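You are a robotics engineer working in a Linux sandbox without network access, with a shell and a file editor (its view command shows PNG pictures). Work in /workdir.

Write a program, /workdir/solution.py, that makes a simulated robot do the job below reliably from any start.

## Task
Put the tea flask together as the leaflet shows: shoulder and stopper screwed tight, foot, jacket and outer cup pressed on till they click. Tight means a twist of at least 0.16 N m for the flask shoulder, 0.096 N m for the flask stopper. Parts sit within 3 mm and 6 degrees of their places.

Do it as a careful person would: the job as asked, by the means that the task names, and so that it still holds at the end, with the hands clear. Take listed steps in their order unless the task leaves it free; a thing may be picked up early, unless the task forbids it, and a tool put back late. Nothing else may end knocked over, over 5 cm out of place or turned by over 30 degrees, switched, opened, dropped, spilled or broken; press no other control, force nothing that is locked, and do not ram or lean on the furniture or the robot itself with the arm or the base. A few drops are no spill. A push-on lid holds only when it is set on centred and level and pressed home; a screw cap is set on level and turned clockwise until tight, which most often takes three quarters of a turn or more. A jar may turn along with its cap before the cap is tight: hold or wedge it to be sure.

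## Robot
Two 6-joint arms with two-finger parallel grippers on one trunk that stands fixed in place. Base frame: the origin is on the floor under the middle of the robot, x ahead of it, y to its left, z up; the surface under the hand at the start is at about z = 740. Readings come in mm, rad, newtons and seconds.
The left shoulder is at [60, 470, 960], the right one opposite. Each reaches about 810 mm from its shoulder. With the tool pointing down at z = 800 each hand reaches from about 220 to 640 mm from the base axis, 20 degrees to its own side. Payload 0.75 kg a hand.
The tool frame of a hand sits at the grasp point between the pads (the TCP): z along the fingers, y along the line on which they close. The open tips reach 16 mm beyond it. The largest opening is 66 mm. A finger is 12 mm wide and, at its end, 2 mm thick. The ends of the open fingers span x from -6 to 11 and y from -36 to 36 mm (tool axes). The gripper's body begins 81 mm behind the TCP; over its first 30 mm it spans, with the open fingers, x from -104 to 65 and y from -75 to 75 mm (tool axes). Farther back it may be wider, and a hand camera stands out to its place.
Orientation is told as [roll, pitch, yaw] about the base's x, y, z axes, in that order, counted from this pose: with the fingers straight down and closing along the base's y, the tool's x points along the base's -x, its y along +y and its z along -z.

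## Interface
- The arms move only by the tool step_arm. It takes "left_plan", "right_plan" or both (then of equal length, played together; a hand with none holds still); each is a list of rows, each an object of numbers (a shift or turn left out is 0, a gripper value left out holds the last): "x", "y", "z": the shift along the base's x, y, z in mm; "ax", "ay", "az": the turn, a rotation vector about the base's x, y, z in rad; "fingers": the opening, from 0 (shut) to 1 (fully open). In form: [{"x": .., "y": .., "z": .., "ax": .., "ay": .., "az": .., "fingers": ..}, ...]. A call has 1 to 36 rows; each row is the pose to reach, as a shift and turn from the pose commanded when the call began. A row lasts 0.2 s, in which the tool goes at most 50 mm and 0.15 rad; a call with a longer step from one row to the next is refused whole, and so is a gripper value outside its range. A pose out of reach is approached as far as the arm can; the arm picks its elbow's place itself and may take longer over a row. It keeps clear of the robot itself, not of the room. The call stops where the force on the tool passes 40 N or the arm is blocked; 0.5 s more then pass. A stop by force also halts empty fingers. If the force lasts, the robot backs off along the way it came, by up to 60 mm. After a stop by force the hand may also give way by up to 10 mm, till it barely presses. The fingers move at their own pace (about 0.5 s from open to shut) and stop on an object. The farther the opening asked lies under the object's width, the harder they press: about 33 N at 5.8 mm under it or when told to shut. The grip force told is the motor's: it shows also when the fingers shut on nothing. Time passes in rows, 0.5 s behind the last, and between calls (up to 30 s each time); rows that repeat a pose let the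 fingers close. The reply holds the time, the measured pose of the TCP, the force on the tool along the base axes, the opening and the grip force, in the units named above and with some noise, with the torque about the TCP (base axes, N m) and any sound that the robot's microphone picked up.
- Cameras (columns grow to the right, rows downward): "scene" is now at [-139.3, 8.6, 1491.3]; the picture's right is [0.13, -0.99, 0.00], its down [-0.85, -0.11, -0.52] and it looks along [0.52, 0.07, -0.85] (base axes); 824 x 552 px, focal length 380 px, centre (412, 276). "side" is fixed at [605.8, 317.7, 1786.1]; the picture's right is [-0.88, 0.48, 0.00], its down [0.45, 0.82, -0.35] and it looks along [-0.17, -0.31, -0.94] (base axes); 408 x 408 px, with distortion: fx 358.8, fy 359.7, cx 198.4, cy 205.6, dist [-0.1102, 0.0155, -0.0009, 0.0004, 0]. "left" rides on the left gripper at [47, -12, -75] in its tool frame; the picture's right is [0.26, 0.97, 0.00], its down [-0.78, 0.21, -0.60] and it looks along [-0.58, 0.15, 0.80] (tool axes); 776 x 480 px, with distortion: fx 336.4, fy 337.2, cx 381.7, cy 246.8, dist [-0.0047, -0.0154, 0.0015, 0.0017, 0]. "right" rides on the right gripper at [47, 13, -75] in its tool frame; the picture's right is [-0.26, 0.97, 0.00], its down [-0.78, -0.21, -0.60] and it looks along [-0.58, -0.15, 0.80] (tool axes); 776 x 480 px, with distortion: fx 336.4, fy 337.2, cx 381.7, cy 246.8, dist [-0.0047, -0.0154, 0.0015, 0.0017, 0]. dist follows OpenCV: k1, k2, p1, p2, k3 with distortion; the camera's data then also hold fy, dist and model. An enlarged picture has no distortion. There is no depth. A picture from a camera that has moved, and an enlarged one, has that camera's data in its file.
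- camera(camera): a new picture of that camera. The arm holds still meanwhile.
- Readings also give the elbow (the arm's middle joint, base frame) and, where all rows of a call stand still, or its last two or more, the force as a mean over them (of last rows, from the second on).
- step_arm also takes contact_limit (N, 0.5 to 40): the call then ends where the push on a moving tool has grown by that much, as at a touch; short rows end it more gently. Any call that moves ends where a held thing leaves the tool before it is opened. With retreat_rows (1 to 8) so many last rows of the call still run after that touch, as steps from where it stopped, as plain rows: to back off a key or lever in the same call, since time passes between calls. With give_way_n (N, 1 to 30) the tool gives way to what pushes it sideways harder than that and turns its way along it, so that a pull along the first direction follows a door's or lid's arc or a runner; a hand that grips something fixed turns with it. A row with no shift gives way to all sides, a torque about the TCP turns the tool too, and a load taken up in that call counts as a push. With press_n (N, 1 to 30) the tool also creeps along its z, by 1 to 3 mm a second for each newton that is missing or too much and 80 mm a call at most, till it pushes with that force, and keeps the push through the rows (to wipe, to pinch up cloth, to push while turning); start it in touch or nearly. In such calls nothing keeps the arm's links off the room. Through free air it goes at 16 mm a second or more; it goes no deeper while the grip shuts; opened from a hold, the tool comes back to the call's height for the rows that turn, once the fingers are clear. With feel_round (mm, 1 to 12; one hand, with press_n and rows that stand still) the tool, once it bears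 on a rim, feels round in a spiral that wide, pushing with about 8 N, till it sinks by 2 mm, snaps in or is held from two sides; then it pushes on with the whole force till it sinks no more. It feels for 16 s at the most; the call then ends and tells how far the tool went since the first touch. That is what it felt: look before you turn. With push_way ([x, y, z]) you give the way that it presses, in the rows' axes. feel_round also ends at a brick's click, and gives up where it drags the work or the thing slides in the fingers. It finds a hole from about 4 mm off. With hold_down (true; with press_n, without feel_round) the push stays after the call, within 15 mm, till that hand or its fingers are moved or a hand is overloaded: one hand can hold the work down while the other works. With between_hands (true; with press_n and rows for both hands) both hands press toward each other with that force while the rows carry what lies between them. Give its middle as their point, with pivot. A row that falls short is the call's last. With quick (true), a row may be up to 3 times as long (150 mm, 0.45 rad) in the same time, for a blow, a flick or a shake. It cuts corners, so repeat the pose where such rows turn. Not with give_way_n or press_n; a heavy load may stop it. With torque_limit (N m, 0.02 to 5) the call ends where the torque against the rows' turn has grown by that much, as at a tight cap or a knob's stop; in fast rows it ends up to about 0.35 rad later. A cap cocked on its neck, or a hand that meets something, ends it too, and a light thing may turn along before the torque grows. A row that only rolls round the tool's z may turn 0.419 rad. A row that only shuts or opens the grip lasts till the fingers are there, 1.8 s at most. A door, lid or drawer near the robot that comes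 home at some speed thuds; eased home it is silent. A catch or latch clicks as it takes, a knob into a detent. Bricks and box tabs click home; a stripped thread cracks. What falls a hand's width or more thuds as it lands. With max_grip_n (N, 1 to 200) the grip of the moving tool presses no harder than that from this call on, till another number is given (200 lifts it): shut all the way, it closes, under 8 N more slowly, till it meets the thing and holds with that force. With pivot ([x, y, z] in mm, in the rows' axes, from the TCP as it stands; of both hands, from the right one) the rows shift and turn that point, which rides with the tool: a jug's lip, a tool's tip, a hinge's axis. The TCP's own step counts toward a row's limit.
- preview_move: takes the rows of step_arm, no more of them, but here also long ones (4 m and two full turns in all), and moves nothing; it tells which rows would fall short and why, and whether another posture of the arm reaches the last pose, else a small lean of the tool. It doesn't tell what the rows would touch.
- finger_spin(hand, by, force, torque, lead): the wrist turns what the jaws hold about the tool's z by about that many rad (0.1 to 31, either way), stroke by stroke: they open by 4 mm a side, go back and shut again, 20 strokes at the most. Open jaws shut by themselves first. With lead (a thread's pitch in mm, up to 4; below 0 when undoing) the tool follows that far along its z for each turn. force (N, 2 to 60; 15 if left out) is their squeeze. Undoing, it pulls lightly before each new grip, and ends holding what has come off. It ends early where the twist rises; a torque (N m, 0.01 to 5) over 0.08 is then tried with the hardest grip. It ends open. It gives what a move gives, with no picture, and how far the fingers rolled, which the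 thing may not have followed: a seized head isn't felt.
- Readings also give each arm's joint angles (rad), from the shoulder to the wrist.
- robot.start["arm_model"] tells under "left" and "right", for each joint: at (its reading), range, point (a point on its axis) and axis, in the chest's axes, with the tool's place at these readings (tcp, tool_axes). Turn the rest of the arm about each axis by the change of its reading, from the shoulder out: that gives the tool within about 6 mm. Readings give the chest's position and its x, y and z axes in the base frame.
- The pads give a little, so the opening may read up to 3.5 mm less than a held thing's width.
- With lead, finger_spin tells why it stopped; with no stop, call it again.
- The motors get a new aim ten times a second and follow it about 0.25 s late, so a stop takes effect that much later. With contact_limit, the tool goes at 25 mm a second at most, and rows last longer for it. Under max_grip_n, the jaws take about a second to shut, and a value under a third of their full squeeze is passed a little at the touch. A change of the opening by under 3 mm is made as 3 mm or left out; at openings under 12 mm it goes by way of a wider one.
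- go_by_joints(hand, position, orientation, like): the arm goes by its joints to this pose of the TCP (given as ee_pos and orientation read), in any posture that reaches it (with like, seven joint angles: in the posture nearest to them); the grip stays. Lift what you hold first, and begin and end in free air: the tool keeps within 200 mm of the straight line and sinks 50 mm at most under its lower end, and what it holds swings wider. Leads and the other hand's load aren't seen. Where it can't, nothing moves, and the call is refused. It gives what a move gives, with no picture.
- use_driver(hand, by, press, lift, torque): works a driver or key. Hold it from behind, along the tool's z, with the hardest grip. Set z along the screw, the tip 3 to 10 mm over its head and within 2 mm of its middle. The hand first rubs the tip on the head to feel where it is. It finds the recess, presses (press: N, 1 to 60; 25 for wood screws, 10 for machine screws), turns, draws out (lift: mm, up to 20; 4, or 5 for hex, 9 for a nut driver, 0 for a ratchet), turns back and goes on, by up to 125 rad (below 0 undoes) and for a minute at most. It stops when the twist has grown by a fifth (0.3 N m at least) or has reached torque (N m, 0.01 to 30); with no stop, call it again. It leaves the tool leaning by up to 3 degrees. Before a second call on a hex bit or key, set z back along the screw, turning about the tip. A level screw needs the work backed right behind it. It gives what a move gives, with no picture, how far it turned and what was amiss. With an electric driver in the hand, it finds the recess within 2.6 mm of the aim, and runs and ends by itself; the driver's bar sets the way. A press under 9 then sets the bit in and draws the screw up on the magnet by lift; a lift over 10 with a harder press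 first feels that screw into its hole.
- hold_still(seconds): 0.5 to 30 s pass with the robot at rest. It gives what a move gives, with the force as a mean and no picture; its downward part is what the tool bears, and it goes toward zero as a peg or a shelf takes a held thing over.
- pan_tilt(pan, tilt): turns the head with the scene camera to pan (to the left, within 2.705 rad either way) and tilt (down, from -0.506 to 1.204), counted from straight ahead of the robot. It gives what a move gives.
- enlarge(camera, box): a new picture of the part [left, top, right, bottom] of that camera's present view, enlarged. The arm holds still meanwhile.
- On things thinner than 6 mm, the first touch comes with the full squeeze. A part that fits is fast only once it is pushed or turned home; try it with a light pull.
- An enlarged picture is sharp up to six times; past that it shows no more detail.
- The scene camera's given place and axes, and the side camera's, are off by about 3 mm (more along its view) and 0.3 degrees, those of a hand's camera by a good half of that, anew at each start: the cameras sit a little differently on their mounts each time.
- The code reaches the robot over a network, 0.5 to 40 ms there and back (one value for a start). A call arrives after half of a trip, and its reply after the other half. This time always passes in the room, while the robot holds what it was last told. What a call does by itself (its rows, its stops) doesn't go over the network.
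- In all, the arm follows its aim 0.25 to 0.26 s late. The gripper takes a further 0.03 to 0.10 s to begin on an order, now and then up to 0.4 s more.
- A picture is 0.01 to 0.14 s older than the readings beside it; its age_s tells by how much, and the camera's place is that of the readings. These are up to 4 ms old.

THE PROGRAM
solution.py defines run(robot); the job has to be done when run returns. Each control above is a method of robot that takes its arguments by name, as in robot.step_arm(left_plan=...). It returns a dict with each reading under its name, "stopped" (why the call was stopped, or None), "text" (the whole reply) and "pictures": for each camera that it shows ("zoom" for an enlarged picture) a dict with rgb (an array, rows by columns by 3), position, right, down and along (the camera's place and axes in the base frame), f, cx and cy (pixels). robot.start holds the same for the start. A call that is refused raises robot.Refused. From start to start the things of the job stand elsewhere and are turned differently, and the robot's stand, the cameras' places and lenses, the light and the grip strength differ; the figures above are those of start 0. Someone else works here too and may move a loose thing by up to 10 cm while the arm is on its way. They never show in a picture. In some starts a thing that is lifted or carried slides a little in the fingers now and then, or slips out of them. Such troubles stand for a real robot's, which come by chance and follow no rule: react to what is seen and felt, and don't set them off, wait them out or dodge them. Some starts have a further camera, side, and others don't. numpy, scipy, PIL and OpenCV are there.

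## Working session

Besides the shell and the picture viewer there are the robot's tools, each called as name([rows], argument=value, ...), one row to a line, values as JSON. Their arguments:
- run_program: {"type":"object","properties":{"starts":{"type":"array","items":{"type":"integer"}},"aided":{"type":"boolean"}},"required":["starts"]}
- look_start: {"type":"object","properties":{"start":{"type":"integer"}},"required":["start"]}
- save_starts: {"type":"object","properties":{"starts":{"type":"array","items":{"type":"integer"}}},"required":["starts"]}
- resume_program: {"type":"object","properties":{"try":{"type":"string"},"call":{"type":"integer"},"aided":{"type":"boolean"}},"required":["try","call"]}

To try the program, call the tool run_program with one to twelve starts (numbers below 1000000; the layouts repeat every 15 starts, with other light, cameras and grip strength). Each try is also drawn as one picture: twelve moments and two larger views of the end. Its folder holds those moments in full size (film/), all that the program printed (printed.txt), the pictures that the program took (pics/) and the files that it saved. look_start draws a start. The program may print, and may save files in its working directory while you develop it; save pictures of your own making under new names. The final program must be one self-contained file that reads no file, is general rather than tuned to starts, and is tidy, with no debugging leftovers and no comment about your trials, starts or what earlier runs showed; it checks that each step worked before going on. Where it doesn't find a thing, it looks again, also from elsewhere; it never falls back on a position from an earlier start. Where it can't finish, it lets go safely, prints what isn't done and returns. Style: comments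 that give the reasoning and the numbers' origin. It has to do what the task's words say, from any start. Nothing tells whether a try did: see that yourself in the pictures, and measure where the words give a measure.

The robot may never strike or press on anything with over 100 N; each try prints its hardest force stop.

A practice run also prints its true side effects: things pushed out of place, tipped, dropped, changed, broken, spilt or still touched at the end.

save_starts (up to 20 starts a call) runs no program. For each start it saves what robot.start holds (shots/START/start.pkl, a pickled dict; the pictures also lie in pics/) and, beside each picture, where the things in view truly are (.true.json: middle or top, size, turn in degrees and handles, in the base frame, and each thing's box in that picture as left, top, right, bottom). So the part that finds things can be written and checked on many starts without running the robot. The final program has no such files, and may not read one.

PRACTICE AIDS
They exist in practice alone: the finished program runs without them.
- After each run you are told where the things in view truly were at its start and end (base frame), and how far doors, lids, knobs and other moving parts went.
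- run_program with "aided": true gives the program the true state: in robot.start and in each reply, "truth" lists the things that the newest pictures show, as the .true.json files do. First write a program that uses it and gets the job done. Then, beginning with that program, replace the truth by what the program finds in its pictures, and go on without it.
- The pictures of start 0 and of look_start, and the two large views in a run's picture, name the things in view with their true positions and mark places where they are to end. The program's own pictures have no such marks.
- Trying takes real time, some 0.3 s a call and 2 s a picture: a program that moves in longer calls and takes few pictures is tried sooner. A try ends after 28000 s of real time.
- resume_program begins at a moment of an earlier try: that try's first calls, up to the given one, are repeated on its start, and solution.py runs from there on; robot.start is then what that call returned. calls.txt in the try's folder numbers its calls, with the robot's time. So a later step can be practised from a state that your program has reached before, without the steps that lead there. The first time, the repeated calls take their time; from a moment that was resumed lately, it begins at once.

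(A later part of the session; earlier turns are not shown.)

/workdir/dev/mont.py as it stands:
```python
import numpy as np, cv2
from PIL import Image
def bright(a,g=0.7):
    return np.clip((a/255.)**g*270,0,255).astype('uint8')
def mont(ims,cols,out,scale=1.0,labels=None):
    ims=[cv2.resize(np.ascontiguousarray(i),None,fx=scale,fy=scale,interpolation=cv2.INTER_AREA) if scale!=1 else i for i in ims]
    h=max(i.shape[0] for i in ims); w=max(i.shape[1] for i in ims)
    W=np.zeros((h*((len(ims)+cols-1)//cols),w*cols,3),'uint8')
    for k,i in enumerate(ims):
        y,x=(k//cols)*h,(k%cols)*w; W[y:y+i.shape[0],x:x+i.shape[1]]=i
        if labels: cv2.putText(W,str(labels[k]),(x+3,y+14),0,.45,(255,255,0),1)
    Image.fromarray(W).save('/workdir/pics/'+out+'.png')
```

```bash
cd /workdir && sed -n '131,192p;225,303p' runs/025_start14/printed.txt | cut -c1-230
```

```text
196 sight left liner [ 0.17  5.21 10.32] [ 0.22 -0.90  0.48] support 0.84
196   miss 60.98 [ 6.38  4.50 -9.63] 1.04
198 sight left liner [-0.85  1.04  0.04] [-0.42  0.03 -0.14] support 0.80
198   miss 60.98 [-1.30 -2.05 -0.13] 0.56
198   miss 31.98 [ -1.30  -2.05 -29.13] 0.56
200 sight left liner [-0.36  0.95 -3.90] [-0.95 -0.21 -0.34] support 0.82
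200   miss 31.98 [-2.54  0.66  2.88] 1.05
203 sight left liner [-0.10  0.83  0.28] [-0.11 -0.10  0.02] support 0.82
203   miss 31.98 [ 0.13  0.60 -0.02] 0.26
203   miss 0 [  0.13   0.60 -32.00] 0.26
206 sight left liner [ 2.91 -5.49 -5.79] [ 0.14 -0.01 -0.08] support 0.88
206   miss 0 [-7.49  1.20  4.12] 0.16
210 sight left liner [ 0.25 -0.67 -0.23] [0.27 0.09 0.07] support 0.89
210   miss 0 [-0.62 -0.61  0.20] 0.10
211 gripped liner 45.60 46.60
213 held liner [-0.42 -0.30  0.09] [0.10 0.04 0.15] 0.92 45.60 TRUE [363.0, 474.0, 802.0] size [47.0, 47.0, 170.0] tilt 90 yaw 20.0 z [779.0, 826.0]
219 inspect liner flask [0.36 0.23] host [0.40 0.31] loose [-17.90 -10.29  -0.78] [-0.30  2.43  0.03] cam [-0.75 -0.82 -0.70] [-4.04 -2.96  4.68] [0.94 0.92 0.78 0.75] [125 167 229 187]
219   line 62 [-23.11  -9.46  -3.06] 2.67 [ 1.45 -1.18  2.09]
222 inspect liner flask [-0.23 -0.11] host [-0.28 -0.44] loose [-1.67  0.18 -0.67] [-0.06  0.07  0.00] cam [ 0.19  0.25 -0.36] [-0.01  0.05  0.00] [0.92 0.91 0.86 0.86] [144 235 174 221]
222   line 62 [-1.55  1.07 -1.79] 0.29 [-3.72  2.05  2.24]
222   line 47 [-1.55  1.07 13.21] 0.29 [-3.72  2.05  2.24]
225 inspect liner flask [0.03 0.04] host [ 0.11 -0.03] loose [-0.22 -0.27  0.32] [-0.54  1.22  0.00] cam [0.36 0.20 0.20] [ 0.04  0.19 -0.04] [0.93 0.92 0.89 0.87] [141 236 183 208]
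225   line 47 [-2.36 -0.47  0.54] 1.18 [-3.39  2.72  2.85]
229 inspect liner flask [-0.01  0.00] host [ 0.01 -0.09] loose [-0.20 -0.07  0.05] [-0.12  0.09 -0.00] cam [0.07 0.09 0.05] [ 0.01  0.08 -0.00] [0.96 0.92 0.89 0.88] [143 235 187 208]
229   line 47 [-0.24 -0.52 -0.19] 0.33 [-2.90  2.56  2.94]
230   lower 1.81 [-0.00  0.03 -0.24] [-2.75  2.84  2.91]
231   lower 3.61 [0.37 0.14 0.60] [-2.65  3.41  2.65]
232   lower 5.41 [ 0.51 -0.17  0.69] [-1.83  2.67  2.80]
233   lower 7.21 [0.11 0.15 0.46] [-3.08  2.72  2.84]
234   lower 9.01 [0.10 0.28 0.11] [-2.83  2.67  3.25]
235   lower 11.81 [0.42 0.10 0.65] [-3.00  2.99  2.92]
236   lower 16.81 [ 1.40 -0.52  5.44] [-3.12  3.83  6.25]
239 inspect liner flask [ 0.05 -0.00] host [ 0.03 -0.13] loose [-1.05 -0.56  0.48] [ 1.19  1.15 -0.01] cam [-0.02 -0.02 -0.14] [ 0.08  0.02 -0.00] [0.96 0.93 0.88 0.88] [124 236 188 185]
239 landed liner 5.85 TRUE [345.0, 107.0, 860.0] size [47.0, 47.0, 170.0] tilt 1 yaw 25.0 z [775.0, 946.0]
240   press 4 [ 1.86 -0.83 -0.19] [-1.39  1.95  7.18] [-0.19 -0.08 -0.04]
241   press 8 [ 1.78 -1.03 -0.30] [-0.80  1.02  9.32] [-0.13 -0.11 -0.04]
242   press 12 [ 1.33 -1.12 -0.86] [ 0.49 -0.58 11.84] [-0.24 -0.14  0.03]
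243   press 16 [ 1.40 -1.03 -1.16] [ 0.77 -1.22 14.56] [-0.01  0.04 -0.03]
244   press 20 [ 1.40 -0.07 -3.26] [ 1.35 -1.44 16.23] [-0.22 -0.07 -0.03]
245   press 20 [ 1.92 -0.03 -4.13] [ 1.95 -0.83 18.80] [0.07 0.08 0.02]
246   press 24 [ 0.44  1.23 -8.61] [ 1.30 -0.40 19.04] [-0.20 -0.06 -0.07]
249 inspect liner flask [ 0.09 -0.08] host [-0.13 -0.20] loose [-2.02  4.72  5.60] [-5.27 -2.42  0.06] cam [ 0.03  0.15 -0.27] [ 0.01 -0.04  0.02] [0.97 0.92 0.86 0.89] [123 238 200 179]
249 pressed liner 2.97 TRUE [342.0, 113.0, 857.0] size [47.0, 47.0, 170.0] tilt 5 yaw 25.0 z [770.0, 944.0]
253 inspect liner flask [-0.02 -0.12] host [-0.04  0.04] loose [-0.08  0.62 -0.16] [-0.49 -0.07 -0.01] cam [-0.16 -0.44  0.02] [ 0.07  0.03 -0.01] [0.97 0.91 0.94 0.86] [138 234 255 205]
253 seated? liner 0.58 2.87 4.91 False TRUE [342.0, 114.0, 857.0] size [47.0, 47.0, 170.0] tilt 5 yaw 25.0 z [770.0, 944.0]
258 sight left liner [ 1.72 -0.75 -1.11] [ 1.25 -0.97  1.86] support 0.92
258   miss 52.00 [-2.92 -0.37  3.59] 1.50
258   miss 23.00 [ -2.92  -0.37 -25.41] 1.50
260 sight left liner [ 0.25  0.50 -0.22] [0.08 0.01 0.17] support 0.90
260   miss 23.00 [-0.87 -0.49  0.59] 0.18
260   miss 0 [ -0.87  -0.49 -22.41] 0.18
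262 sight left liner [ 0.44 -0.03  0.14] [-0.00 -0.07  0.19] support 0.89
262   miss 0 [-0.51 -0.14  0.88] 0.21
263 gripped liner 31.30 32.40
264   straighten 0.00 [-0.02  0.08  1.00] [ 3.13 -1.92 19.17]
265   straighten 0.25 [-0.02  0.07  1.00] [-3.60  5.67 14.52]
266   straighten 0.50 [-0.01  0.05  1.00] [-2.96  5.27 13.84]
267   straighten 0.75 [-0.01  0.02  1.00] [-3.66  4.53 13.46]
268   straighten 1.00 [0.00 0.00 1.00] [-2.95  5.18 13.27]
272 inspect liner flask [-0.07 -0.14] host [0.02 0.17] loose [ 2.09 -3.06  0.00] [ 1.20  0.86 -0.01] cam [-0.10  0.04 -0.19] [ 0.06 -0.05  0.01] [0.98 0.92 0.89 0.88] [140 233 252 206]
272 seated? liner 0.56 1.04 1.43 False TRUE [345.0, 106.0, 855.0] size [47.0, 47.0, 170.0] tilt 2 yaw 25.0 z [770.0, 941.0]
272 ==== checkpoint jacket sim 414.2 real 390 cpu 59
322   miss 0 [-0.56  3.17 -9.51] 1.03
328 sight left jacket [ 1.98 -0.45 -0.46] [-0.18 -0.27  0.04] support 0.89
328   miss 0 [ 0.12 -1.74  1.83] 0.52
329 gripped jacket 57.50 58.60
331 held jacket [ 1.88 -0.96  2.07] [-0.35  0.09  0.34] 0.93 57.50 TRUE [724.0, 202.0, 809.0] size [65.0, 65.0, 158.0] tilt 89 yaw -6.0 z [767.0, 851.0]
335   lower 2.00 [ 2.56 -0.21  3.37] [-4.49  1.08  1.82]
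336   lower 4.50 [ 2.57 -0.67  2.88] [-4.30  0.73  2.89]
337   lower 7.00 [ 2.46 -0.23  3.10] [-4.12  0.64  2.89]
338   lower 9.50 [ 2.62 -1.14  3.11] [-4.24  0.81  2.84]
339   lower 12.00 [ 2.71 -0.88  2.66] [-4.21  0.72  3.30]
340   lower 14.50 [ 2.57 -0.78  1.98] [-3.97  1.17  3.17]
341   lower 17.00 [ 2.66 -0.90  1.81] [-3.94  1.17  2.76]
342   lower 19.50 [ 3.77 -0.98  3.80] [-4.75  0.75  5.29]
343   lower 22.00 [ 4.35 -1.02  4.81] [-4.77  1.02  6.72]
348 locate jacket [ -2.24 -16.55] 0.89 TRUE [478.0, 448.0, 771.0] size [65.0, 65.0, 158.0] tilt 89 yaw 14.0 z [731.0, 811.0]
354 sight left jacket [0.82 2.37 4.95] [-0.59 -0.59  2.02] support 0.95
354   miss 66.50 [ 1.81  2.67 -6.64] 1.08
354   miss 37.50 [  1.81   2.67 -35.64] 1.08
357 sight left jacket [-0.30 -1.37 -0.24] [ 0.11  0.16 -0.21] support 0.92
357   miss 37.50 [-2.14 -0.77  0.41] 0.12
357   miss 0 [ -2.14  -0.77 -37.09] 0.12
359 sight left jacket [-0.21 -1.91 -0.04] [ 0.43  0.15 -0.23] support 0.85
359   miss 0 [-1.93 -0.21 -0.38] 0.47
362 sight left jacket [ 0.01 -0.04  0.18] [ 0.25  0.02 -0.04] support 0.85
362   miss 0 [-0.16  0.18  0.68] 0.13
363 gripped jacket 57.50 58.60
365 held jacket [1.68 1.05 2.07] [0.24 0.04 0.47] 0.89 57.50 TRUE [481.0, 448.0, 811.0] size [65.0, 65.0, 158.0] tilt 89 yaw 13.0 z [772.0, 851.0]
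372 inspect jacket flask [-1.16  0.09] host [0.79 1.38] loose [-10.07 -11.71  -7.98] [-2.50 -0.39 -0.01] cam [-2.35 -0.75  2.02] [-4.77 -2.21  2.56] [0.97 0.00 0.87 0.92] [130   0 252  18]
372   line 220 [-14.43 -12.64  -6.95] 2.10 [-0.33 -1.07  2.61]
375 inspect jacket flask [0.00 0.00] host [-1.47  1.46] loose [5.54 2.89 2.27] [-0.42  0.07 -0.00] cam [ 0.23  0.23 -1.28] [ 0.32 -0.41  0.06] [0.97 0.00 0.95 0.00] [148   0 185   0]
375   line 220 [6.33 1.96 3.99] 0.52 [ 1.28  0.13 -4.11]
375   line 205 [ 6.33  1.96 18.99] 0.52 [ 1.28  0.13 -4.11]
380 inspect jacket flask [ 0.27 -0.03] host [-0.38  1.17] loose [-3.93 -1.83 -0.89] [ 0.19 -0.43  0.00] cam [ 0.43  0.89 -1.02] [ 0.05 -0.14  0.07] [0.98 0.00 0.88 0.89] [160   0 217  45]
380   line 205 [-4.95 -2.10 -0.45] 0.80 [-2.93  4.86 -1.09]
383 inspect jacket flask [-0.00 -0.02] host [0.05 1.13] loose [0.35 0.10 0.93] [-0.10  0.61  0.00] cam [ 0.04 -0.12  0.02] [ 0.46  0.43 -0.02] [0.99 0.00 0.91 0.90] [156   0 206  45]
383   line 205 [-1.44 -0.17 -0.11] 0.47 [-3.93  4.41 -1.30]
383   line 185 [-1.08 -0.35 19.89] 0.47 [-3.93  4.41 -1.30]
386 inspect jacket flask [ 0.32 -0.08] host [-1.67  0.61] loose [-3.22 -2.41 -3.53] [ 0.07  0.39 -0.00] cam [0.70 0.49 0.06] [-0.66 -0.20 -0.08] [0.97 0.00 0.90 0.87] [159   0 222 118]
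386   line 185 [-3.11 -1.14 -3.87] 0.56 [-0.05 -0.84  2.62]
391 inspect jacket flask [ 0.02 -0.03] host [-1.98  0.76] loose [-0.21  0.19  1.31] [-0.01  0.54 -0.00] cam [0.09 0.10 0.49] [0.37 0.39 0.02] [0.98 0.00 0.91 0.88] [154   0 212 117]
391   line 185 [-5.73 -1.34  2.21] 0.55 [ 4.10 -4.28 -2.68]
394 inspect jacket flask [-0.01 -0.03] host [-2.15  0.71] loose [-0.29 -0.51 -0.03] [-0.06  0.37  0.00] cam [ 0.21  0.22 -0.13] [ 0.22  0.21 -0.03] [0.98 0.00 0.93 0.87] [154   0 205 117]
394   line 185 [-3.62  0.14 -1.02] 0.40 [-4.36  3.27 -0.25]
397 inspect jacket flask [ 0.02 -0.01] host [-2.75  0.72] loose [0.38 0.25 0.01] [-0.04  0.07  0.00] cam [ 0.68  0.95 -0.62] [-0.05 -0.02 -0.02] [0.93 0.00 0.92 0.88] [153   0 202 117]
397   line 185 [-3.57  0.48 -2.06] 0.40 [-4.71  3.46 -0.52]
400 inspect jacket flask [ 0.08 -0.08] host [-3.22  0.53] loose [-0.22  0.06 -0.34] [ 0.04 -0.04 -0.00] cam [-0.22 -0.14  0.13] [0.06 0.05 0.00] [0.96 0.00 0.93 0.86] [150   0 190 121]
400   line 185 [-5.61 -1.10 -0.95] 0.20 [-5.03  3.11 -0.45]
403 inspect jacket flask [ 0.98 -0.46] host [-3.27  0.67] loose [-0.85  0.12  0.88] [0.10 0.10 0.00] cam [-0.96 -0.71  0.99] [0.20 0.00 0.05] [0.98 0.00 0.95 0.68] [146   0 175 124]
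403   line 185 [-6.66 -1.43  0.52] 0.21 [-4.89  3.45 -0.97]
406 inspect jacket flask [ 1.13 -0.48] host [-3.47  1.20] loose [-2.04 -0.13  1.86] [ 0.08  0.40 -0.00] cam [-0.98 -0.36  1.08] [0.38 0.09 0.12] [0.98 0.00 0.91 0.65] [141   0 166 128]
406   line 185 [-9.17 -1.03  2.32] 0.24 [-4.92  3.33 -0.31]
409 inspect jacket flask [ 3.27 -1.29] host [-1.19  1.72] loose [-1.35  0.43  1.00] [ 0.11 -0.45  0.00] cam [-1.28 -0.68  0.80] [-0.01 -0.34  0.13] [0.97 0.00 0.88 0.63] [131   0 153 136]
409   line 185 [-10.68  -0.92   2.88] 0.27 [-5.35  3.05  0.18]
416 inspect jacket flask [ 3.03 -1.99] host [-0.57  2.43] loose [-3.84  0.15  2.42] [0.41 0.01 0.00] cam [-1.33  0.26  0.55] [ 0.43 -0.23  0.24] [0.87 0.00 0.86 0.50] [ 97   0 142 140]
jacket: the jacket does not come in line
416 TROUBLE jacket the jacket does not come in line
423   lower 2.00 [-1.51  0.55 -1.58] [-2.73  0.51  1.67]
424   lower 4.50 [-0.75  0.29 -0.71] [-0.76 -0.38  1.54]
425   lower 7.00 [-0.21  0.55  0.90] [-1.89 -1.09  4.73]
426   lower 9.50 [-0.41  0.55  1.22] [-2.24 -0.97  5.21]
427   lower 12.00 [0.33 0.50 1.49] [-0.64 -1.28  5.29]
428   lower 14.50 [0.32 0.47 1.58] [-1.04 -0.95  4.81]
429   lower 17.00 [0.31 0.26 2.98] [-3.26 -0.03  8.98]
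446 flask [4.57 3.69] [5.56 2.26] [0.62 0.40]
446 found jacket (array([476.04, 446.49, 771.56]), array([ 0.16, -0.99,  0.02])) TRUE [479.0, 453.0, 772.0] size [65.0, 65.0, 158.0] tilt 89 yaw 20.0 z [734.0, 809.0]
450 sight left jacket [1.27 1.24 4.31] [-0.20 -0.66  1.55] support 0.95
450   miss 66.50 [ 1.98  5.36 -6.60] 0.88
450   miss 37.50 [  1.98   5.36 -35.60] 0.88
452 sight left jacket [-0.25 -1.27 -0.02] [ 0.24  0.17 -0.24] support 0.91
452   miss 37.50 [-1.12 -0.22  0.08] 0.15
452   miss 0 [ -1.12  -0.22 -37.42] 0.15
454 sight left jacket [-0.35 -1.52 -0.38] [ 0.34  0.19 -0.15] support 0.86
454   miss 0 [-0.43 -0.61  1.17] 0.48
455 gripped jacket 57.50 58.60
457 held jacket [-0.49  0.45 -0.13] [-0.00  0.00  0.05] 0.89 57.50 TRUE [479.0, 454.0, 808.0] size [65.0, 65.0, 158.0] tilt 89 yaw 21.0 z [770.0, 846.0]
464 inspect jacket flask [2.27 0.85] host [-0.15  1.33] loose [-11.65  -8.59 -12.50] [-2.45 -0.15  0.00] cam [-1.50 -0.98 -2.28] [ 0.75 -5.88  2.75] [0.61 0.00 0.88 0.36] [146   0 266  41]
466 inspect jacket flask [2.84 0.96] host [0.18 1.45] loose [-13.62  -8.79 -10.47] [-2.45 -0.50  0.00] cam [ 1.02 -4.55 -6.86] [-0.29 -5.50  4.32] [0.74 0.00 0.85 0.38] [133   0 268  42]
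jacket: the jacket cannot be made out at the flask
466 TROUBLE jacket the jacket cannot be made out at the flask
```

```bash
cd /workdir/dev && cat ov.py; ls ../runs/025_start14/o | sed -n '1,200p' | grep -E "inspect_(jacket|liner)" | tr '\n' ' '; python3 ov.py 025_start14 0.6 2 372 383 391 403
```

```text
"""ov.py RUN scale cols n1 n2 ... : montage of overlays"""
import sys,glob,cv2
from mont import mont
run=sorted(glob.glob(f'/workdir/runs/{sys.argv[1]}*'))[0]
fs=[f for n in sys.argv[4:] for f in sorted(glob.glob(f'{run}/o/{int(n):04d}_*'))]
mont([cv2.imread(f)[...,::-1] for f in fs],int(sys.argv[3]),'a',float(sys.argv[2]),[f.split('/')[-1][:-4] for f in fs])
0219_inspect_liner.jpg 0222_inspect_liner.jpg 0225_inspect_liner.jpg 0229_inspect_liner.jpg 0239_inspect_liner.jpg 0249_inspect_liner.jpg 0253_inspect_liner.jpg 0272_inspect_liner.jpg 0372_inspect_jacket.jpg 0375_inspect_jacket.jpg 0380_inspect_jacket.jpg 0383_inspect_jacket.jpg 0386_inspect_jacket.jpg 0391_inspect_jacket.jpg 0394_inspect_jacket.jpg 0397_inspect_jacket.jpg 0400_inspect_jacket.jpg 0403_inspect_jacket.jpg 0406_inspect_jacket.jpg 0409_inspect_jacket.jpg 0416_inspect_jacket.jpg 0464_inspect_jacket.jpg 0466_inspect_jacket.jpg 0517_inspect_jacket.jpg 0519_inspect_jacket.jpg 0568_inspect_jacket.jpg 0570_inspect_jacket.jpg 0622_inspect_jacket.jpg 0624_inspect_jacket.jpg 0674_inspect_jacket.jpg 0676_inspect_jacket.jpg 0727_inspect_jacket.jpg 0729_inspect_jacket.jpg 0780_inspect_jacket.jpg 0782_inspect_jacket.jpg 
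```

View /workdir/pics/a.png

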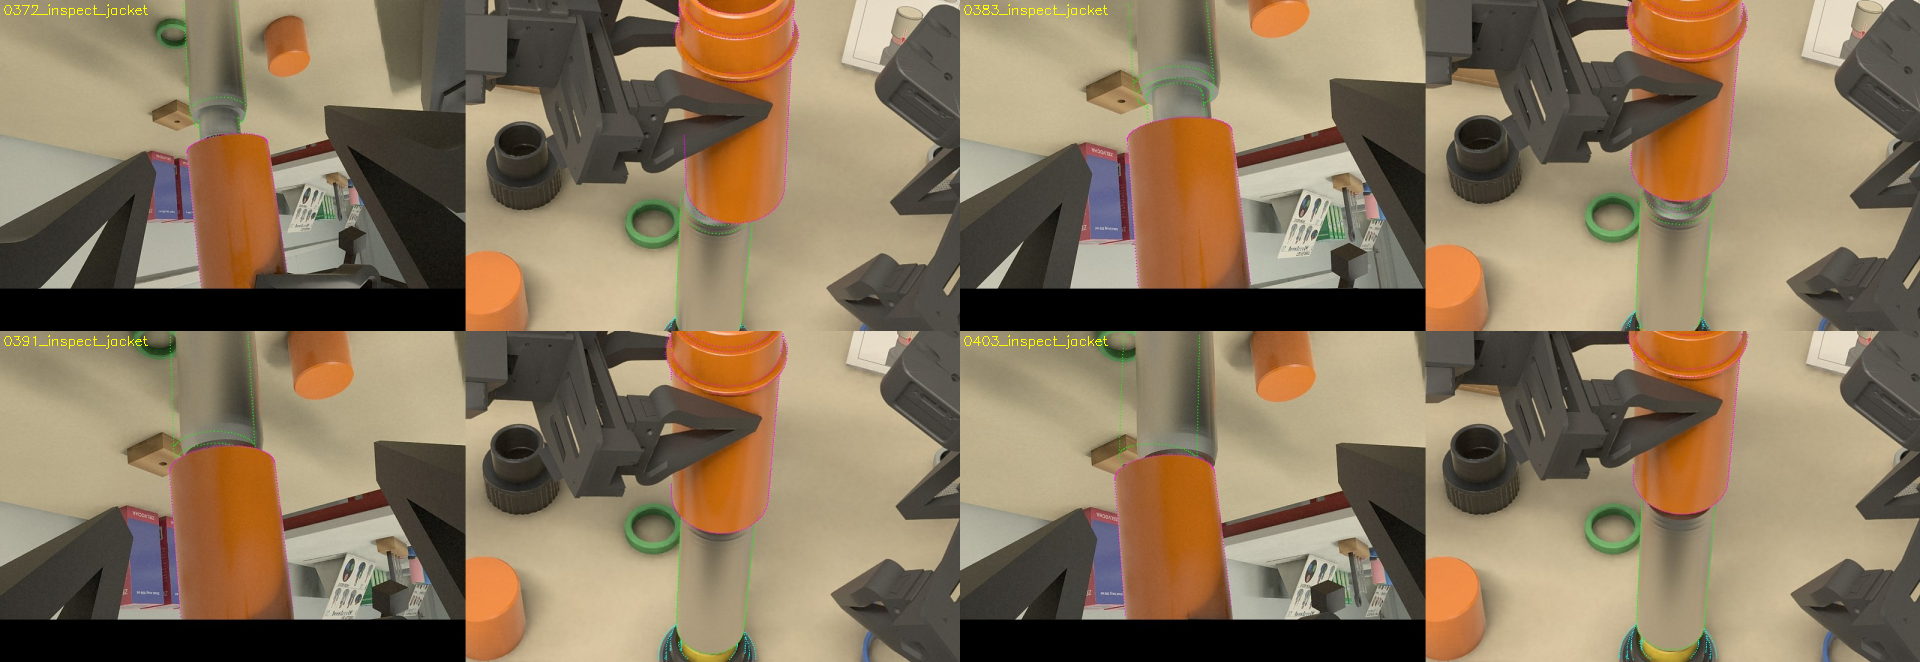

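```bash
cd /workdir/dev && python3 ov.py 025_start14 0.75 1 375 380; cat src/30_vision.py
```

```text
# ------------------------------------------------------------------ vision


class Unknown:
    """A pose to be fitted. It stays near its first value by the given spreads: of its middle
    (mm) and of its turn about it (rad), along the base axes. A spread of 0 holds it fixed."""

    def __init__(self, T, shift=0.0, twist=0.0, middle=(0, 0, 0)):
        self.T, self.first, self.middle = T, T, np.array(middle, float)
        self.spread = np.r_[np.broadcast_to(shift, 3), np.broadcast_to(twist, 3)] + 1e-5

    @property
    def centre(self):
        return carried(self.T, self.middle)

    def offset(self):
        return np.r_[self.centre - carried(self.first, self.middle),
                     turn_vector(self.T[:3, :3] @ self.first[:3, :3].T)]

    def nudge(self, by):
        self.T = shifted(turned(self.T, turn(by[3:]), self.centre), by[:3])


class Body(Unknown):
    """Shapes that move as one."""

    def __init__(self, shapes, T, shift=0.0, twist=0.0, middle=(0, 0, 0)):
        super().__init__(T, shift, twist, middle)
        self.shapes = shapes

    def hides(self, points, eye):
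        back = inv(self.T)
        points, eye = carried(back, points), carried(back, eye)
        hidden = np.zeros(len(points), bool)
        for shape in self.shapes:
            hidden[~hidden] = shape.hides(points[~hidden], eye)
        return hidden


def camera_pose(picture):
    axes = np.array([picture['right'], picture['down'], picture['along']], float).T
    return pose(picture['position'], Rotation.from_matrix(axes).as_matrix())


class View(Unknown):
    """A picture without distortion and the pose of its camera. A hand's camera carries that
    hand along: a body whose pose is given in the camera's frame."""

    def __init__(self, picture, T=None, shift=0.0, twist=0.0, hand=None):
        super().__init__(camera_pose(picture) if T is None else T, shift, twist)
        self.hand, self.blockers = hand, []
        self.rgb, self.f = picture['rgb'], picture['f']
        self.size = np.array(self.rgb.shape[1::-1])
        self.origin = np.array([picture['cx'], picture['cy']]) - 0.5
        # The root evens out the contrast of edges between dark and between light things.
        self.image = 20 * np.sqrt(cv2.GaussianBlur(self.rgb.astype('f4'), (0, 0), 0.8) + 8)
        self.edge_maps = None

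    def project(self, points):
        """Pixels and depths."""
        C = carried(inv(self.T), points)
        return self.origin + self.f * C[..., :2] / np.maximum(C[..., 2:], 1), C[..., 2]

    def rays(self, pixels):
        pixels = np.atleast_2d(pixels)
        return np.c_[(pixels - self.origin) / self.f, np.ones(len(pixels))] @ self.T[:3, :3].T

    def pulls(self, points, directions):
        """How far each point's pixel goes along its direction as the point moves."""
        pixels, depths = self.project(points)
        inward = ((pixels - self.origin) * directions).sum(1)
        return np.c_[self.f * directions, -inward] / depths[:, None] @ self.T[:3, :3].T

    def edges_of(self, body, others=(), spacing=5):
        """The body's edges that should show: points, pixels, unit normals, outline or not."""
        eye = self.T[:3, 3]
        step = spacing * max(self.project(body.centre)[1], 40) / self.f
        parts = [shape.edges(carried(inv(body.T), eye), step) for shape in body.shapes]
        P, tangents, normals, outline = map(np.concatenate, zip(*parts))
        P, R = carried(body.T, P), body.T[:3, :3]
        pixels, depths = self.project(P)
        keep = (depths > 15) & (pixels > 4).all(1) & (pixels < self.size - 5).all(1)
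        lifted = P + 0.08 * normals @ R.T
        blockers = [body] + [other for other in [*others, *self.blockers] if other is not body]
        if self.hand:
            blockers.append(Body(self.hand.shapes, self.T @ self.hand.T))
        for blocker in blockers:
            keep[keep] = ~blocker.hides(lifted[keep], eye)
        along = self.project(P[keep] + 0.1 * tangents[keep] @ R.T)[0] - pixels[keep]
        across = along[:, ::-1] * [1, -1] / (norm(along, axis=1, keepdims=True) + 1e-12)
        return P[keep], pixels[keep], across, outline[keep]

    def match(self, pixels, across, blur):
        """The distance from each pixel to the picture's edges across it, averaged over the
        four strongest by strength and nearness (within about blur pixels), and a weight."""
        steps = np.arange(-int(3 * blur) - 3, int(3 * blur) + 4.)
        strip = 0
        for aside in (-2, 0, 2):
            grid = ((pixels + aside * across[:, ::-1] * [1, -1])[:, None]
                    + steps[:, None] * across[:, None]).astype('f4')
            strip = strip + cv2.remap(self.image, grid, None, cv2.INTER_LINEAR,
                                      borderMode=cv2.BORDER_REPLICATE) / 3
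        slope = norm(strip[:, 2:] - strip[:, :-2], axis=2) / 2
        a, b, c = slope[:, :-2], slope[:, 1:-1], slope[:, 2:]
        peaks = np.where((b >= a) & (b > c), b, 0)
        best = np.argsort(-peaks, 1)[:, :4]
        where = np.take_along_axis(steps[2:-2] + (a - c) / 2 / np.minimum(a - 2 * b + c, -1e-6), best, 1)
        strength = np.take_along_axis(peaks, best, 1)
        # Grain gives slopes of 1 to 2, the faintest true edges about 5.
        weights = strength ** 3 / (strength ** 3 + 4.5 ** 3) * np.exp(-0.5 * (where / blur) ** 2)
        total = weights.sum(1)
        return (weights * where).sum(1) / (total + 1e-12), total / (total + 0.15)

    def likeness(self, body, others, moves):
        """How well (0 to 1) the body's outline lies on the picture's edges after each of the
        moves (in pixels), or None if too little of it shows. Works at half size, with the
        edges sorted into 8 directions."""
        _, pixels, across, outline = self.edges_of(body, others, 8)
        if outline.sum() < 10:
            return None
        if self.edge_maps is None:
            small = cv2.resize(self.image, None, fx=.5, fy=.5, interpolation=cv2.INTER_AREA)
            gx, gy = cv2.Sobel(small, -1, 1, 0) / 8, cv2.Sobel(small, -1, 0, 1) / 8
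            slopes = [norm(gx * np.float32(np.cos(a)) + gy * np.float32(np.sin(a)), axis=2)
                      for a in np.arange(8) * np.pi / 8]
            clear = [np.maximum(slopes[k] - slopes[k - 4] - 1, 0) for k in range(8)]
            self.edge_maps = [cv2.GaussianBlur(cv2.dilate(c / (c + 5), np.ones((3, 3))), (0, 0), 1.2)
                              for c in clear]
        moves = np.round(moves / 2).astype(int).clip(-200, 200)
        span = np.abs(moves).max()
        maps = [np.pad(m, span, constant_values=0.2) for m in self.edge_maps]
        total = np.zeros((2 * span + 1, 2 * span + 1), 'f4')
        directions = np.round(bearing(across[outline].T) * 8 / np.pi).astype(int) % 8
        for (u, v), k in zip((pixels[outline] / 2).astype(int), directions):
            total += maps[k][v:v + 2 * span + 1, u:u + 2 * span + 1]
        return total[moves[:, 1] + span, moves[:, 0] + span] / outline.sum()

    def support(self, body, others=()):
        """The share of the body's visible outline that lies on edges, and its number of points."""
        _, pixels, across, outline = self.edges_of(body, others)
        if outline.sum() < 10:
            return 0.0, 0
        return float(self.match(pixels[outline], across[outline], 1.0)[1].mean() / 0.86), int(outline.sum())


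def adjust(unknowns, sightings):
    """One Gauss-Newton step. A sighting is a view, a body, points of the body, directions in
    the picture, how far the points should go along them, and weights."""
    slots = {id(u): slice(6 * i, 6 * i + 6) for i, u in enumerate(unknowns)}
    firmness = np.concatenate([u.spread for u in unknowns]) ** -2.0
    H, g = np.diag(firmness), -firmness * np.concatenate([u.offset() for u in unknowns])
    for view, body, points, directions, misses, weights in sightings:
        pulls, J = view.pulls(points, directions), np.zeros((len(points), len(g)))
        for unknown, sign in ((body, 1), (view, -1)):
            if id(unknown) in slots:
                J[:, slots[id(unknown)]] = sign * np.c_[pulls, np.cross(points - unknown.centre, pulls)]
        H += J.T @ (J * weights[:, None])
        g += J.T @ (weights * misses)
    step = np.linalg.solve(H, g)
    for unknown in unknowns:
        unknown.nudge(step[slots[id(unknown)]])


def fit(views, bodies, blockers=(), blurs=(6, 4, 3, 2, 1.4, 1, 1)):
    """Lays the bodies' edges on the pictures', matching them ever more narrowly."""
    for blur in blurs:
        sightings = []
        for view, body in itertools.product(views, bodies):
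            points, pixels, across, outline = view.edges_of(body, [*bodies, *blockers])
            if len(points) >= 5:
                misses, weights = view.match(pixels, across, blur)
                sightings.append((view, body, points, across, misses,
                                  weights * np.where(outline, 1, 0.4) / (2 * blur) ** 2))
        adjust([*views, *bodies], sightings)


def likely_shifts(views, body, others, reaches):
    """The shifts, at most three, that lay the body best on the pictures. The reaches are
    vectors that say how far it may be off, either way."""
    steps = [np.linspace(-1, 1, 2 * int(norm(reach) / (0.5 * len(reaches))) + 1) for reach in reaches]
    shares = np.stack(np.meshgrid(*steps), -1).reshape(-1, len(reaches))
    shifts, scores, moves = shares @ reaches, [], []
    for view in views:
        move = view.project(body.centre + shifts)[0] - view.project(body.centre)[0]
        score = view.likeness(body, others, move)
        if score is not None:
            scores, moves = scores + [score], moves + [move]
    if not scores:
        return [np.zeros(3)]
    score, moves, found = np.mean(scores, 0) - 0.04 * (shares ** 2).sum(1), np.hstack(moves), []
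    worth_trying = score.max() - 0.15
    while len(found) < 3 and score.max() > worth_trying:
        best = score.argmax()
        found.append(shifts[best])
        score[norm(moves - moves[best], axis=1) < 11] = -1
    return found


def try_places(views, bodies, others, steps):
    """Fits from each likely place of the steps in turn, and keeps the best support."""
    everything = [*bodies, *others]
    if not steps:
        fit(views, bodies, others)
        supports = np.array([view.support(body, everything) for view in views for body in bodies])
        return np.average(supports[:, 0], weights=np.sqrt(supports[:, 1]) + 1e-9)
    (body, stray, reaches), unknowns = steps[0], [*views, *bodies]
    looked_at, start, outcomes = views if stray is body else [stray], [u.T for u in unknowns], []
    for shift in likely_shifts(looked_at, body, everything, reaches):
        if stray is body:
            body.T = shifted(body.T, shift)
        else:
            move = stray.project(body.centre + shift)[0] - stray.project(body.centre)[0]
            adjust([stray], [(stray, body, np.tile(body.centre, (2, 1)), np.eye(2), move, np.ones(2))])
        if steps[1:]:
            fit(looked_at, [body], everything, (6, 4, 2))
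        outcomes.append((try_places(views, bodies, others, steps[1:]), [u.T for u in unknowns]))
        for unknown, T in zip(unknowns, start):
            unknown.T = T
        if outcomes[-1][0] > 0.9:
            break
    support, poses = max(outcomes, key=lambda outcome: outcome[0])
    for unknown, T in zip(unknowns, poses):
        unknown.T = T
    return support


def search(views, bodies, others, steps):
    """A fit from afar; gives its support. Each step names a body, what is out of place (the body
    or a view), and by how much it may be. Thin parts have edges side by side, and a fit may
    settle on the wrong ones, so a doubtful fit is shaken and made again."""
    support, dice = try_places(views, bodies, others, steps), np.random.default_rng(0)
    for _ in range(8):
        if not 0.35 < support < 0.88:
            break
        best = [(unknown, unknown.T) for unknown in [*views, *bodies]]
        for body, stray, _ in steps:
            if stray is body:
                body.nudge(0.3 * body.spread * dice.normal(size=6))
            else:
                pixel = stray.project(body.centre)[0]
                stray.nudge(0.6 * stray.spread * dice.normal(size=6))
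                back = turn_onto(unit(stray.rays(pixel)[0]), unit(body.centre - stray.centre))
                stray.T = turned(stray.T, back, stray.centre)
        shaken = try_places(views, bodies, others, [])
        if shaken > support + 0.02:
            support = shaken
        else:
            for unknown, T in best:
                unknown.T = T
    return support


def sideways(view, reach):
    return reach * view.T[:3, :2].T


def on_table(reach):
    return reach * np.array([X, Y])
```

View /workdir/pics/a.png

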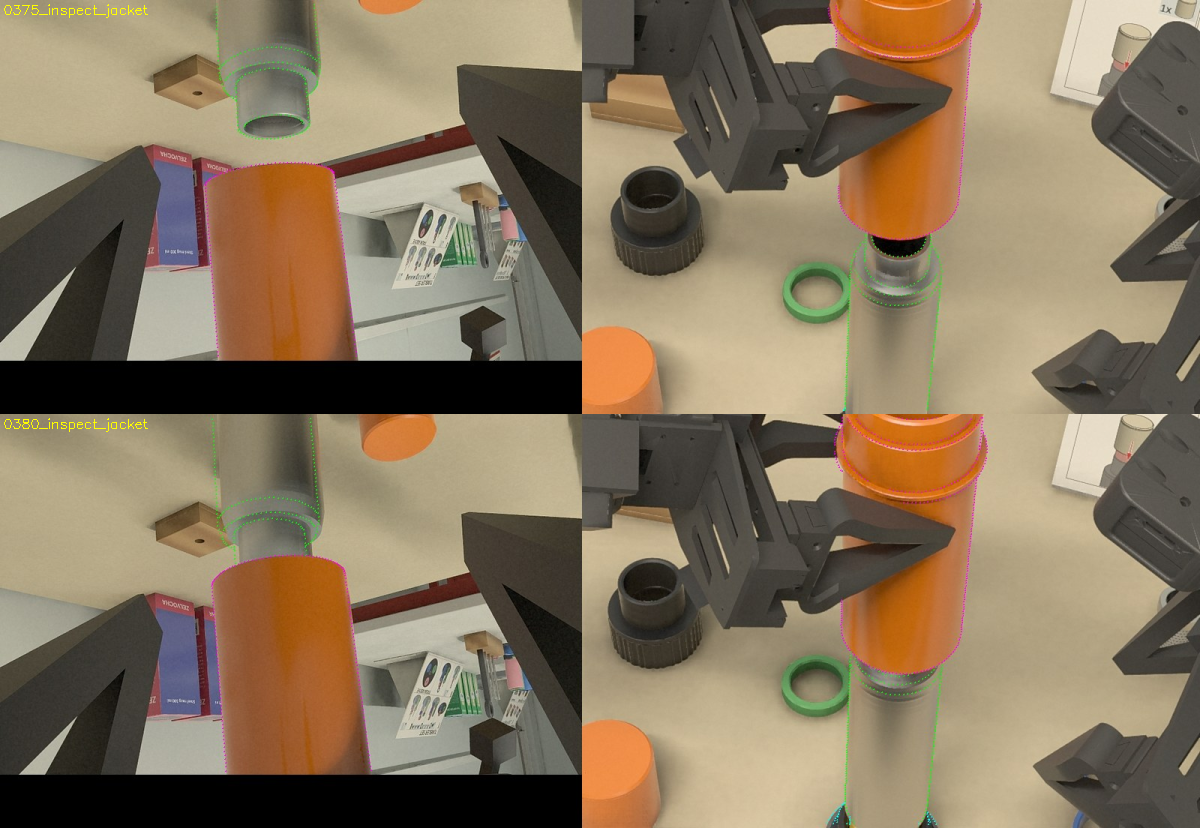

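```bash
cd /workdir/runs && for d in 02[2-5]_start*; do if grep -q "landed liner" $d/printed.txt; then echo "== $d"; awk '/landed liner/{f=1} f{print} /seated\? liner/{if(f)exit}' $d/printed.txt | grep -E "landed|press|seated" | sed -E 's/size \[[^]]*\]//; s/ +/ /g' | cut -c1-110; fi; done
```

```text
== 024_start0
224 landed liner 6.68 TRUE [351.0, 101.0, 860.0] tilt 1 yaw -16.0 z [775.0, 945.0]
225 press 4 [ 0.38 -1.91 -0.07] [-0.78 0.00 6.49] [-0.14 0.06 0.01]
226 press 8 [ 0.48 -1.90 -0.27] [ 0.19 -0.21 9.21] [-0.27 0.14 -0.06]
227 press 12 [ 0.50 -2.32 -1.17] [ 0.44 -0.47 12.11] [-0.23 0.15 -0.04]
228 press 16 [ 0.91 -2.00 -2.18] [ 1.56 -1.55 13.62] [-0.23 0.11 -0.05]
229 press 16 [ 0.91 -2.00 -2.17] [ 1.18 -0.78 14.17] [-0.23 0.14 -0.08]
230 press 20 [ 0.60 -1.72 -6.45] [ 2.45 -1.67 14.56] [-0.25 0.06 -0.15]
231 press 20 [ 0.21 -1.84 -6.75] [ 0.31 -1.98 17.05] [-0.11 0.07 -0.10]
232 press 24 [ -0.51 -1.83 -11.67] [ 0.16 -3.03 18.25] [-0.19 -0.10 -0.05]
235 pressed liner 1.95 TRUE [351.0, 105.0, 855.0] tilt 1 yaw -17.0 z [770.0, 941.0]
239 seated? liner 0.62 1.78 0.39 False TRUE [351.0, 103.0, 855.0] tilt 0 yaw -17.0 z [770.0, 940.0]
== 024_start11
334 landed liner 6.55 TRUE [372.0, 153.0, 860.0] tilt 2 yaw 54.0 z [775.0, 946.0]
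335 press 4 [ 1.19 -2.02 0.02] [ 0.15 -0.08 4.49] [-0.21 -0.19 -0.04]
336 press 8 [ 1.11 -2.12 -0.06] [ 0.67 -0.11 7.96] [-0.10 -0.11 0.01]
337 press 12 [ 0.76 -1.63 -1.95] [ 1.03 -1.36 8.99] [-0.22 -0.20 0.01]
338 press 12 [ 0.77 -1.61 -2.05] [-0.17 -0.71 10.32] [-0.09 -0.07 0.03]
339 press 16 [ 0.62 -1.70 -2.36] [ 1.08 -1.45 12.21] [-0.18 -0.20 0.03]
340 press 20 [ 0.01 -1.34 -5.07] [ 1.55 -2.38 15.60] [0.04 0.06 0.01]
341 press 20 [-0.00 -1.57 -5.18] [-0.42 -0.69 19.97] [0.06 0.20 0.03]
342 press 24 [-0.21 -1.50 -5.30] [ 1.11 -1.98 21.48] [0.03 0.13 0.00]
343 press 28 [-0.70 -1.29 -5.90] [ 0.71 -0.66 23.20] [-0.20 -0.17 -0.02]
346 pressed liner 1.54 TRUE [370.0, 155.0, 855.0] tilt 0 yaw 54.0 z [770.0, 940.0]
350 seated? liner 0.91 1.62 0.49 False TRUE [370.0, 155.0, 855.0] tilt 0 yaw 54.0 z [770.0, 940.0]
== 024_start14
215 landed liner 6.48 TRUE [350.0, 129.0, 860.0] tilt 1 yaw 30.0 z [775.0, 946.0]
216 press 4 [ 0.80 -2.07 0.03] [-1.80 0.89 5.12] [-0.15 -0.12 0.07]
217 press 8 [ 0.81 -2.05 -0.04] [-0.50 0.73 8.43] [-0.22 -0.16 -0.02]
218 press 12 [ 0.88 -2.08 -0.14] [ 1.67 -0.99 10.26] [-0.12 -0.07 -0.02]
219 press 16 [-0.25 -1.75 -2.43] [-0.23 -0.36 13.71] [-0.20 -0.18 0.04]
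220 press 16 [-0.25 -1.75 -2.43] [-0.74 -0.35 14.17] [-0.16 -0.09 0.06]
221 press 20 [-0.14 -1.58 -2.86] [ 1.98 -1.33 16.00] [-0.21 -0.12 -0.02]
222 press 24 [-1.40 -0.49 -5.96] [ 1.59 -1.28 19.37] [ 0.02 -0.03 0.01]
223 press 24 [-1.40 0.22 -8.79] [ 1.25 -0.40 21.06] [0.15 0.01 0.00]
224 press 24 [-1.32 0.45 -9.84] [ 0.97 -1.02 21.74] [0.19 0.10 0.03]
227 pressed liner 2.82 TRUE [347.0, 135.0, 856.0] tilt 4 yaw 30.0 z [770.0, 943.0]
231 seated? liner 0.35 2.71 4.23 False TRUE [346.0, 135.0, 856.0] tilt 4 yaw 30.0 z [769.0, 943.0]
== 024_start5
264 landed liner 7.10 TRUE [341.0, 128.0, 860.0] tilt 3 yaw 34.0 z [774.0, 946.0]
265 press 4 [ 1.67 -2.34 0.03] [-0.48 -0.86 6.31] [-0.01 0.03 0.03]
266 press 8 [ 1.75 -2.34 -0.07] [ 0.12 -1.64 9.89] [0.08 0.11 0.05]
267 press 12 [ 1.53 -2.14 -0.37] [-0.02 -1.08 11.03] [-0.27 -0.13 -0.02]
268 press 16 [ 1.70 -2.15 -0.47] [ 1.40 -1.84 12.52] [-0.20 -0.07 -0.05]
269 press 20 [ 0.15 0.19 -6.54] [ 2.30 -1.29 12.53] [-0.06 -0.01 -0.05]
270 press 20 [ 0.46 0.81 -9.16] [-0.27 0.71 18.11] [0.17 0.12 0.01]
271 press 20 [ 0.70 1.21 -10.37] [ 0.43 0.39 18.78] [ 0.20 0.15 -0.02]
276 pressed liner 3.87 TRUE [336.0, 137.0, 856.0] tilt 5 yaw 33.0 z [769.0, 943.0]
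280 seated? liner 0.78 1.27 5.09 False TRUE [336.0, 137.0, 856.0] tilt 5 yaw 33.0 z [769.0, 943.0]
== 025_start0
216 landed liner 5.84 TRUE [351.0, 90.0, 860.0] tilt 1 yaw -16.0 z [775.0, 946.0]
217 press 4 [ 0.68 -0.09 -0.11] [-2.36 1.18 9.06] [-0.18 0.02 -0.12]
218 press 8 [ 0.76 -0.20 -0.11] [-1.93 1.42 11.83] [-0.19 0.02 -0.11]
219 press 12 [ 0.85 -0.38 -0.61] [-2.27 0.05 13.41] [-0.26 0.16 -0.10]
220 press 16 [ 1.46 -0.52 -2.04] [-0.39 -0.88 14.16] [-0.26 0.21 -0.10]
221 press 16 [ 1.33 -0.53 -2.41] [-1.20 -0.13 14.84] [-0.22 0.20 -0.05]
222 press 20 [ 1.52 -0.67 -5.02] [ 0.41 -1.93 15.94] [-0.29 0.22 -0.04]
223 press 20 [ 1.51 -0.68 -5.21] [-1.40 0.20 19.01] [-0.12 0.14 -0.06]
224 press 24 [ 1.60 -0.68 -5.31] [ 0.15 -0.07 21.30] [-0.21 0.14 -0.13]
225 press 28 [ 1.43 -0.75 -5.92] [ 0.28 0.04 23.70] [-0.17 0.09 -0.10]
228 pressed liner 0.69 TRUE [352.0, 91.0, 855.0] tilt 0 yaw -16.0 z [770.0, 940.0]
232 seated? liner 0.89 0.65 0.10 False TRUE [351.0, 90.0, 855.0] tilt 0 yaw -16.0 z [770.0, 940.0]
== 025_start11
238 landed liner 13.69 TRUE [380.0, 134.0, 868.0] tilt 0 yaw 34.0 z [783.0, 953.0]
254 landed liner 5.55 TRUE [381.0, 132.0, 860.0] tilt 1 yaw 34.0 z [775.0, 946.0]
255 press 4 [ 1.61 -1.80 -0.11] [-0.94 0.94 5.24] [-0.15 0.04 0.00]
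256 press 8 [ 1.53 -1.90 -0.27] [ 1.15 -1.58 8.02] [0.04 0.13 0.03]
257 press 12 [ 1.30 -1.77 -1.89] [ 1.05 -2.67 8.92] [-0.26 -0.15 0.03]
258 press 12 [ 1.30 -1.76 -1.99] [ 1.13 -2.32 10.75] [-0.02 0.06 0.02]
259 press 16 [ 1.14 -1.71 -2.20] [ 1.56 -2.39 13.15] [-0.19 -0.10 0.01]
260 press 20 [ 1.02 -1.81 -4.98] [ 1.00 -1.20 15.52] [-0.22 -0.04 -0.05]
261 press 20 [ 1.09 -1.77 -4.99] [ 0.47 -0.86 20.26] [-0.06 0.09 -0.03]
262 press 24 [ 0.89 -1.76 -4.97] [ 0.80 -1.57 21.55] [-0.14 0.04 0.05]
263 press 28 [ 0.87 -1.72 -5.07] [ 1.41 -2.38 23.40] [-0.32 -0.02 0.06]
264 press 32 [ 0.93 -1.43 -6.37] [ 1.18 -1.49 26.40] [-0.30 -0.04 -0.04]
267 pressed liner 0.72 TRUE [380.0, 133.0, 855.0] tilt 1 yaw 34.0 z [770.0, 940.0]
271 seated? liner 0.82 0.70 0.45 False TRUE [379.0, 134.0, 855.0] tilt 0 yaw 31.0 z [770.0, 940.0]
== 025_start14
239 landed liner 5.85 TRUE [345.0, 107.0, 860.0] tilt 1 yaw 25.0 z [775.0, 946.0]
240 press 4 [ 1.86 -0.83 -0.19] [-1.39 1.95 7.18] [-0.19 -0.08 -0.04]
241 press 8 [ 1.78 -1.03 -0.30] [-0.80 1.02 9.32] [-0.13 -0.11 -0.04]
242 press 12 [ 1.33 -1.12 -0.86] [ 0.49 -0.58 11.84] [-0.24 -0.14 0.03]
243 press 16 [ 1.40 -1.03 -1.16] [ 0.77 -1.22 14.56] [-0.01 0.04 -0.03]
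244 press 20 [ 1.40 -0.07 -3.26] [ 1.35 -1.44 16.23] [-0.22 -0.07 -0.03]
245 press 20 [ 1.92 -0.03 -4.13] [ 1.95 -0.83 18.80] [0.07 0.08 0.02]
246 press 24 [ 0.44 1.23 -8.61] [ 1.30 -0.40 19.04] [-0.20 -0.06 -0.07]
249 pressed liner 2.97 TRUE [342.0, 113.0, 857.0] tilt 5 yaw 25.0 z [770.0, 944.0]
253 seated? liner 0.58 2.87 4.91 False TRUE [342.0, 114.0, 857.0] tilt 5 yaw 25.0 z [770.0, 944.0]
== 025_start5
233 landed liner 9.94 TRUE [340.0, 138.0, 864.0] tilt 1 yaw 106.0 z [779.0, 950.0]
234 press 4 [-0.03 -0.38 -3.82] [-2.03 0.78 0.69] [-0.19 -0.13 0.03]
235 press 4 [ 0.20 -0.23 -4.23] [-2.43 2.40 6.44] [ 0.30 0.14 -0.03]
236 press 8 [ 0.49 -0.19 -4.40] [-3.21 2.52 11.47] [0.20 0.13 0.04]
237 press 12 [ 0.49 -0.19 -4.40] [-1.07 0.97 11.56] [-0.17 -0.09 -0.01]
238 press 16 [ 0.48 -0.11 -4.53] [-0.52 0.28 15.61] [-0.48 -0.35 -0.02]
239 press 20 [ 0.61 -0.09 -4.62] [-0.56 -0.03 18.47] [-0.22 -0.10 0.00]
240 press 24 [ 0.32 0.08 -6.15] [ 0.27 -0.58 19.69] [-0.41 -0.24 -0.05]
241 press 24 [ 0.07 0.72 -9.01] [ 0.62 -1.15 20.57] [-0.11 -0.03 -0.05]
242 press 24 [ 0.21 0.61 -9.11] [-2.33 1.92 25.90] [0.01 0.04 0.03]
243 press 28 [ 0.24 0.64 -9.21] [-1.70 1.62 27.06] [-0.36 -0.22 -0.06]
244 press 32 [ 0.29 0.70 -9.49] [-0.13 -0.21 31.02] [-0.06 -0.05 -0.06]
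247 pressed liner 1.09 TRUE [339.0, 138.0, 855.0] tilt 1 yaw 106.0 z [770.0, 941.0]
251 seated? liner 0.73 1.03 0.70 False TRUE [339.0, 139.0, 855.0] tilt 1 yaw 106.0 z [770.0, 941.0]
```

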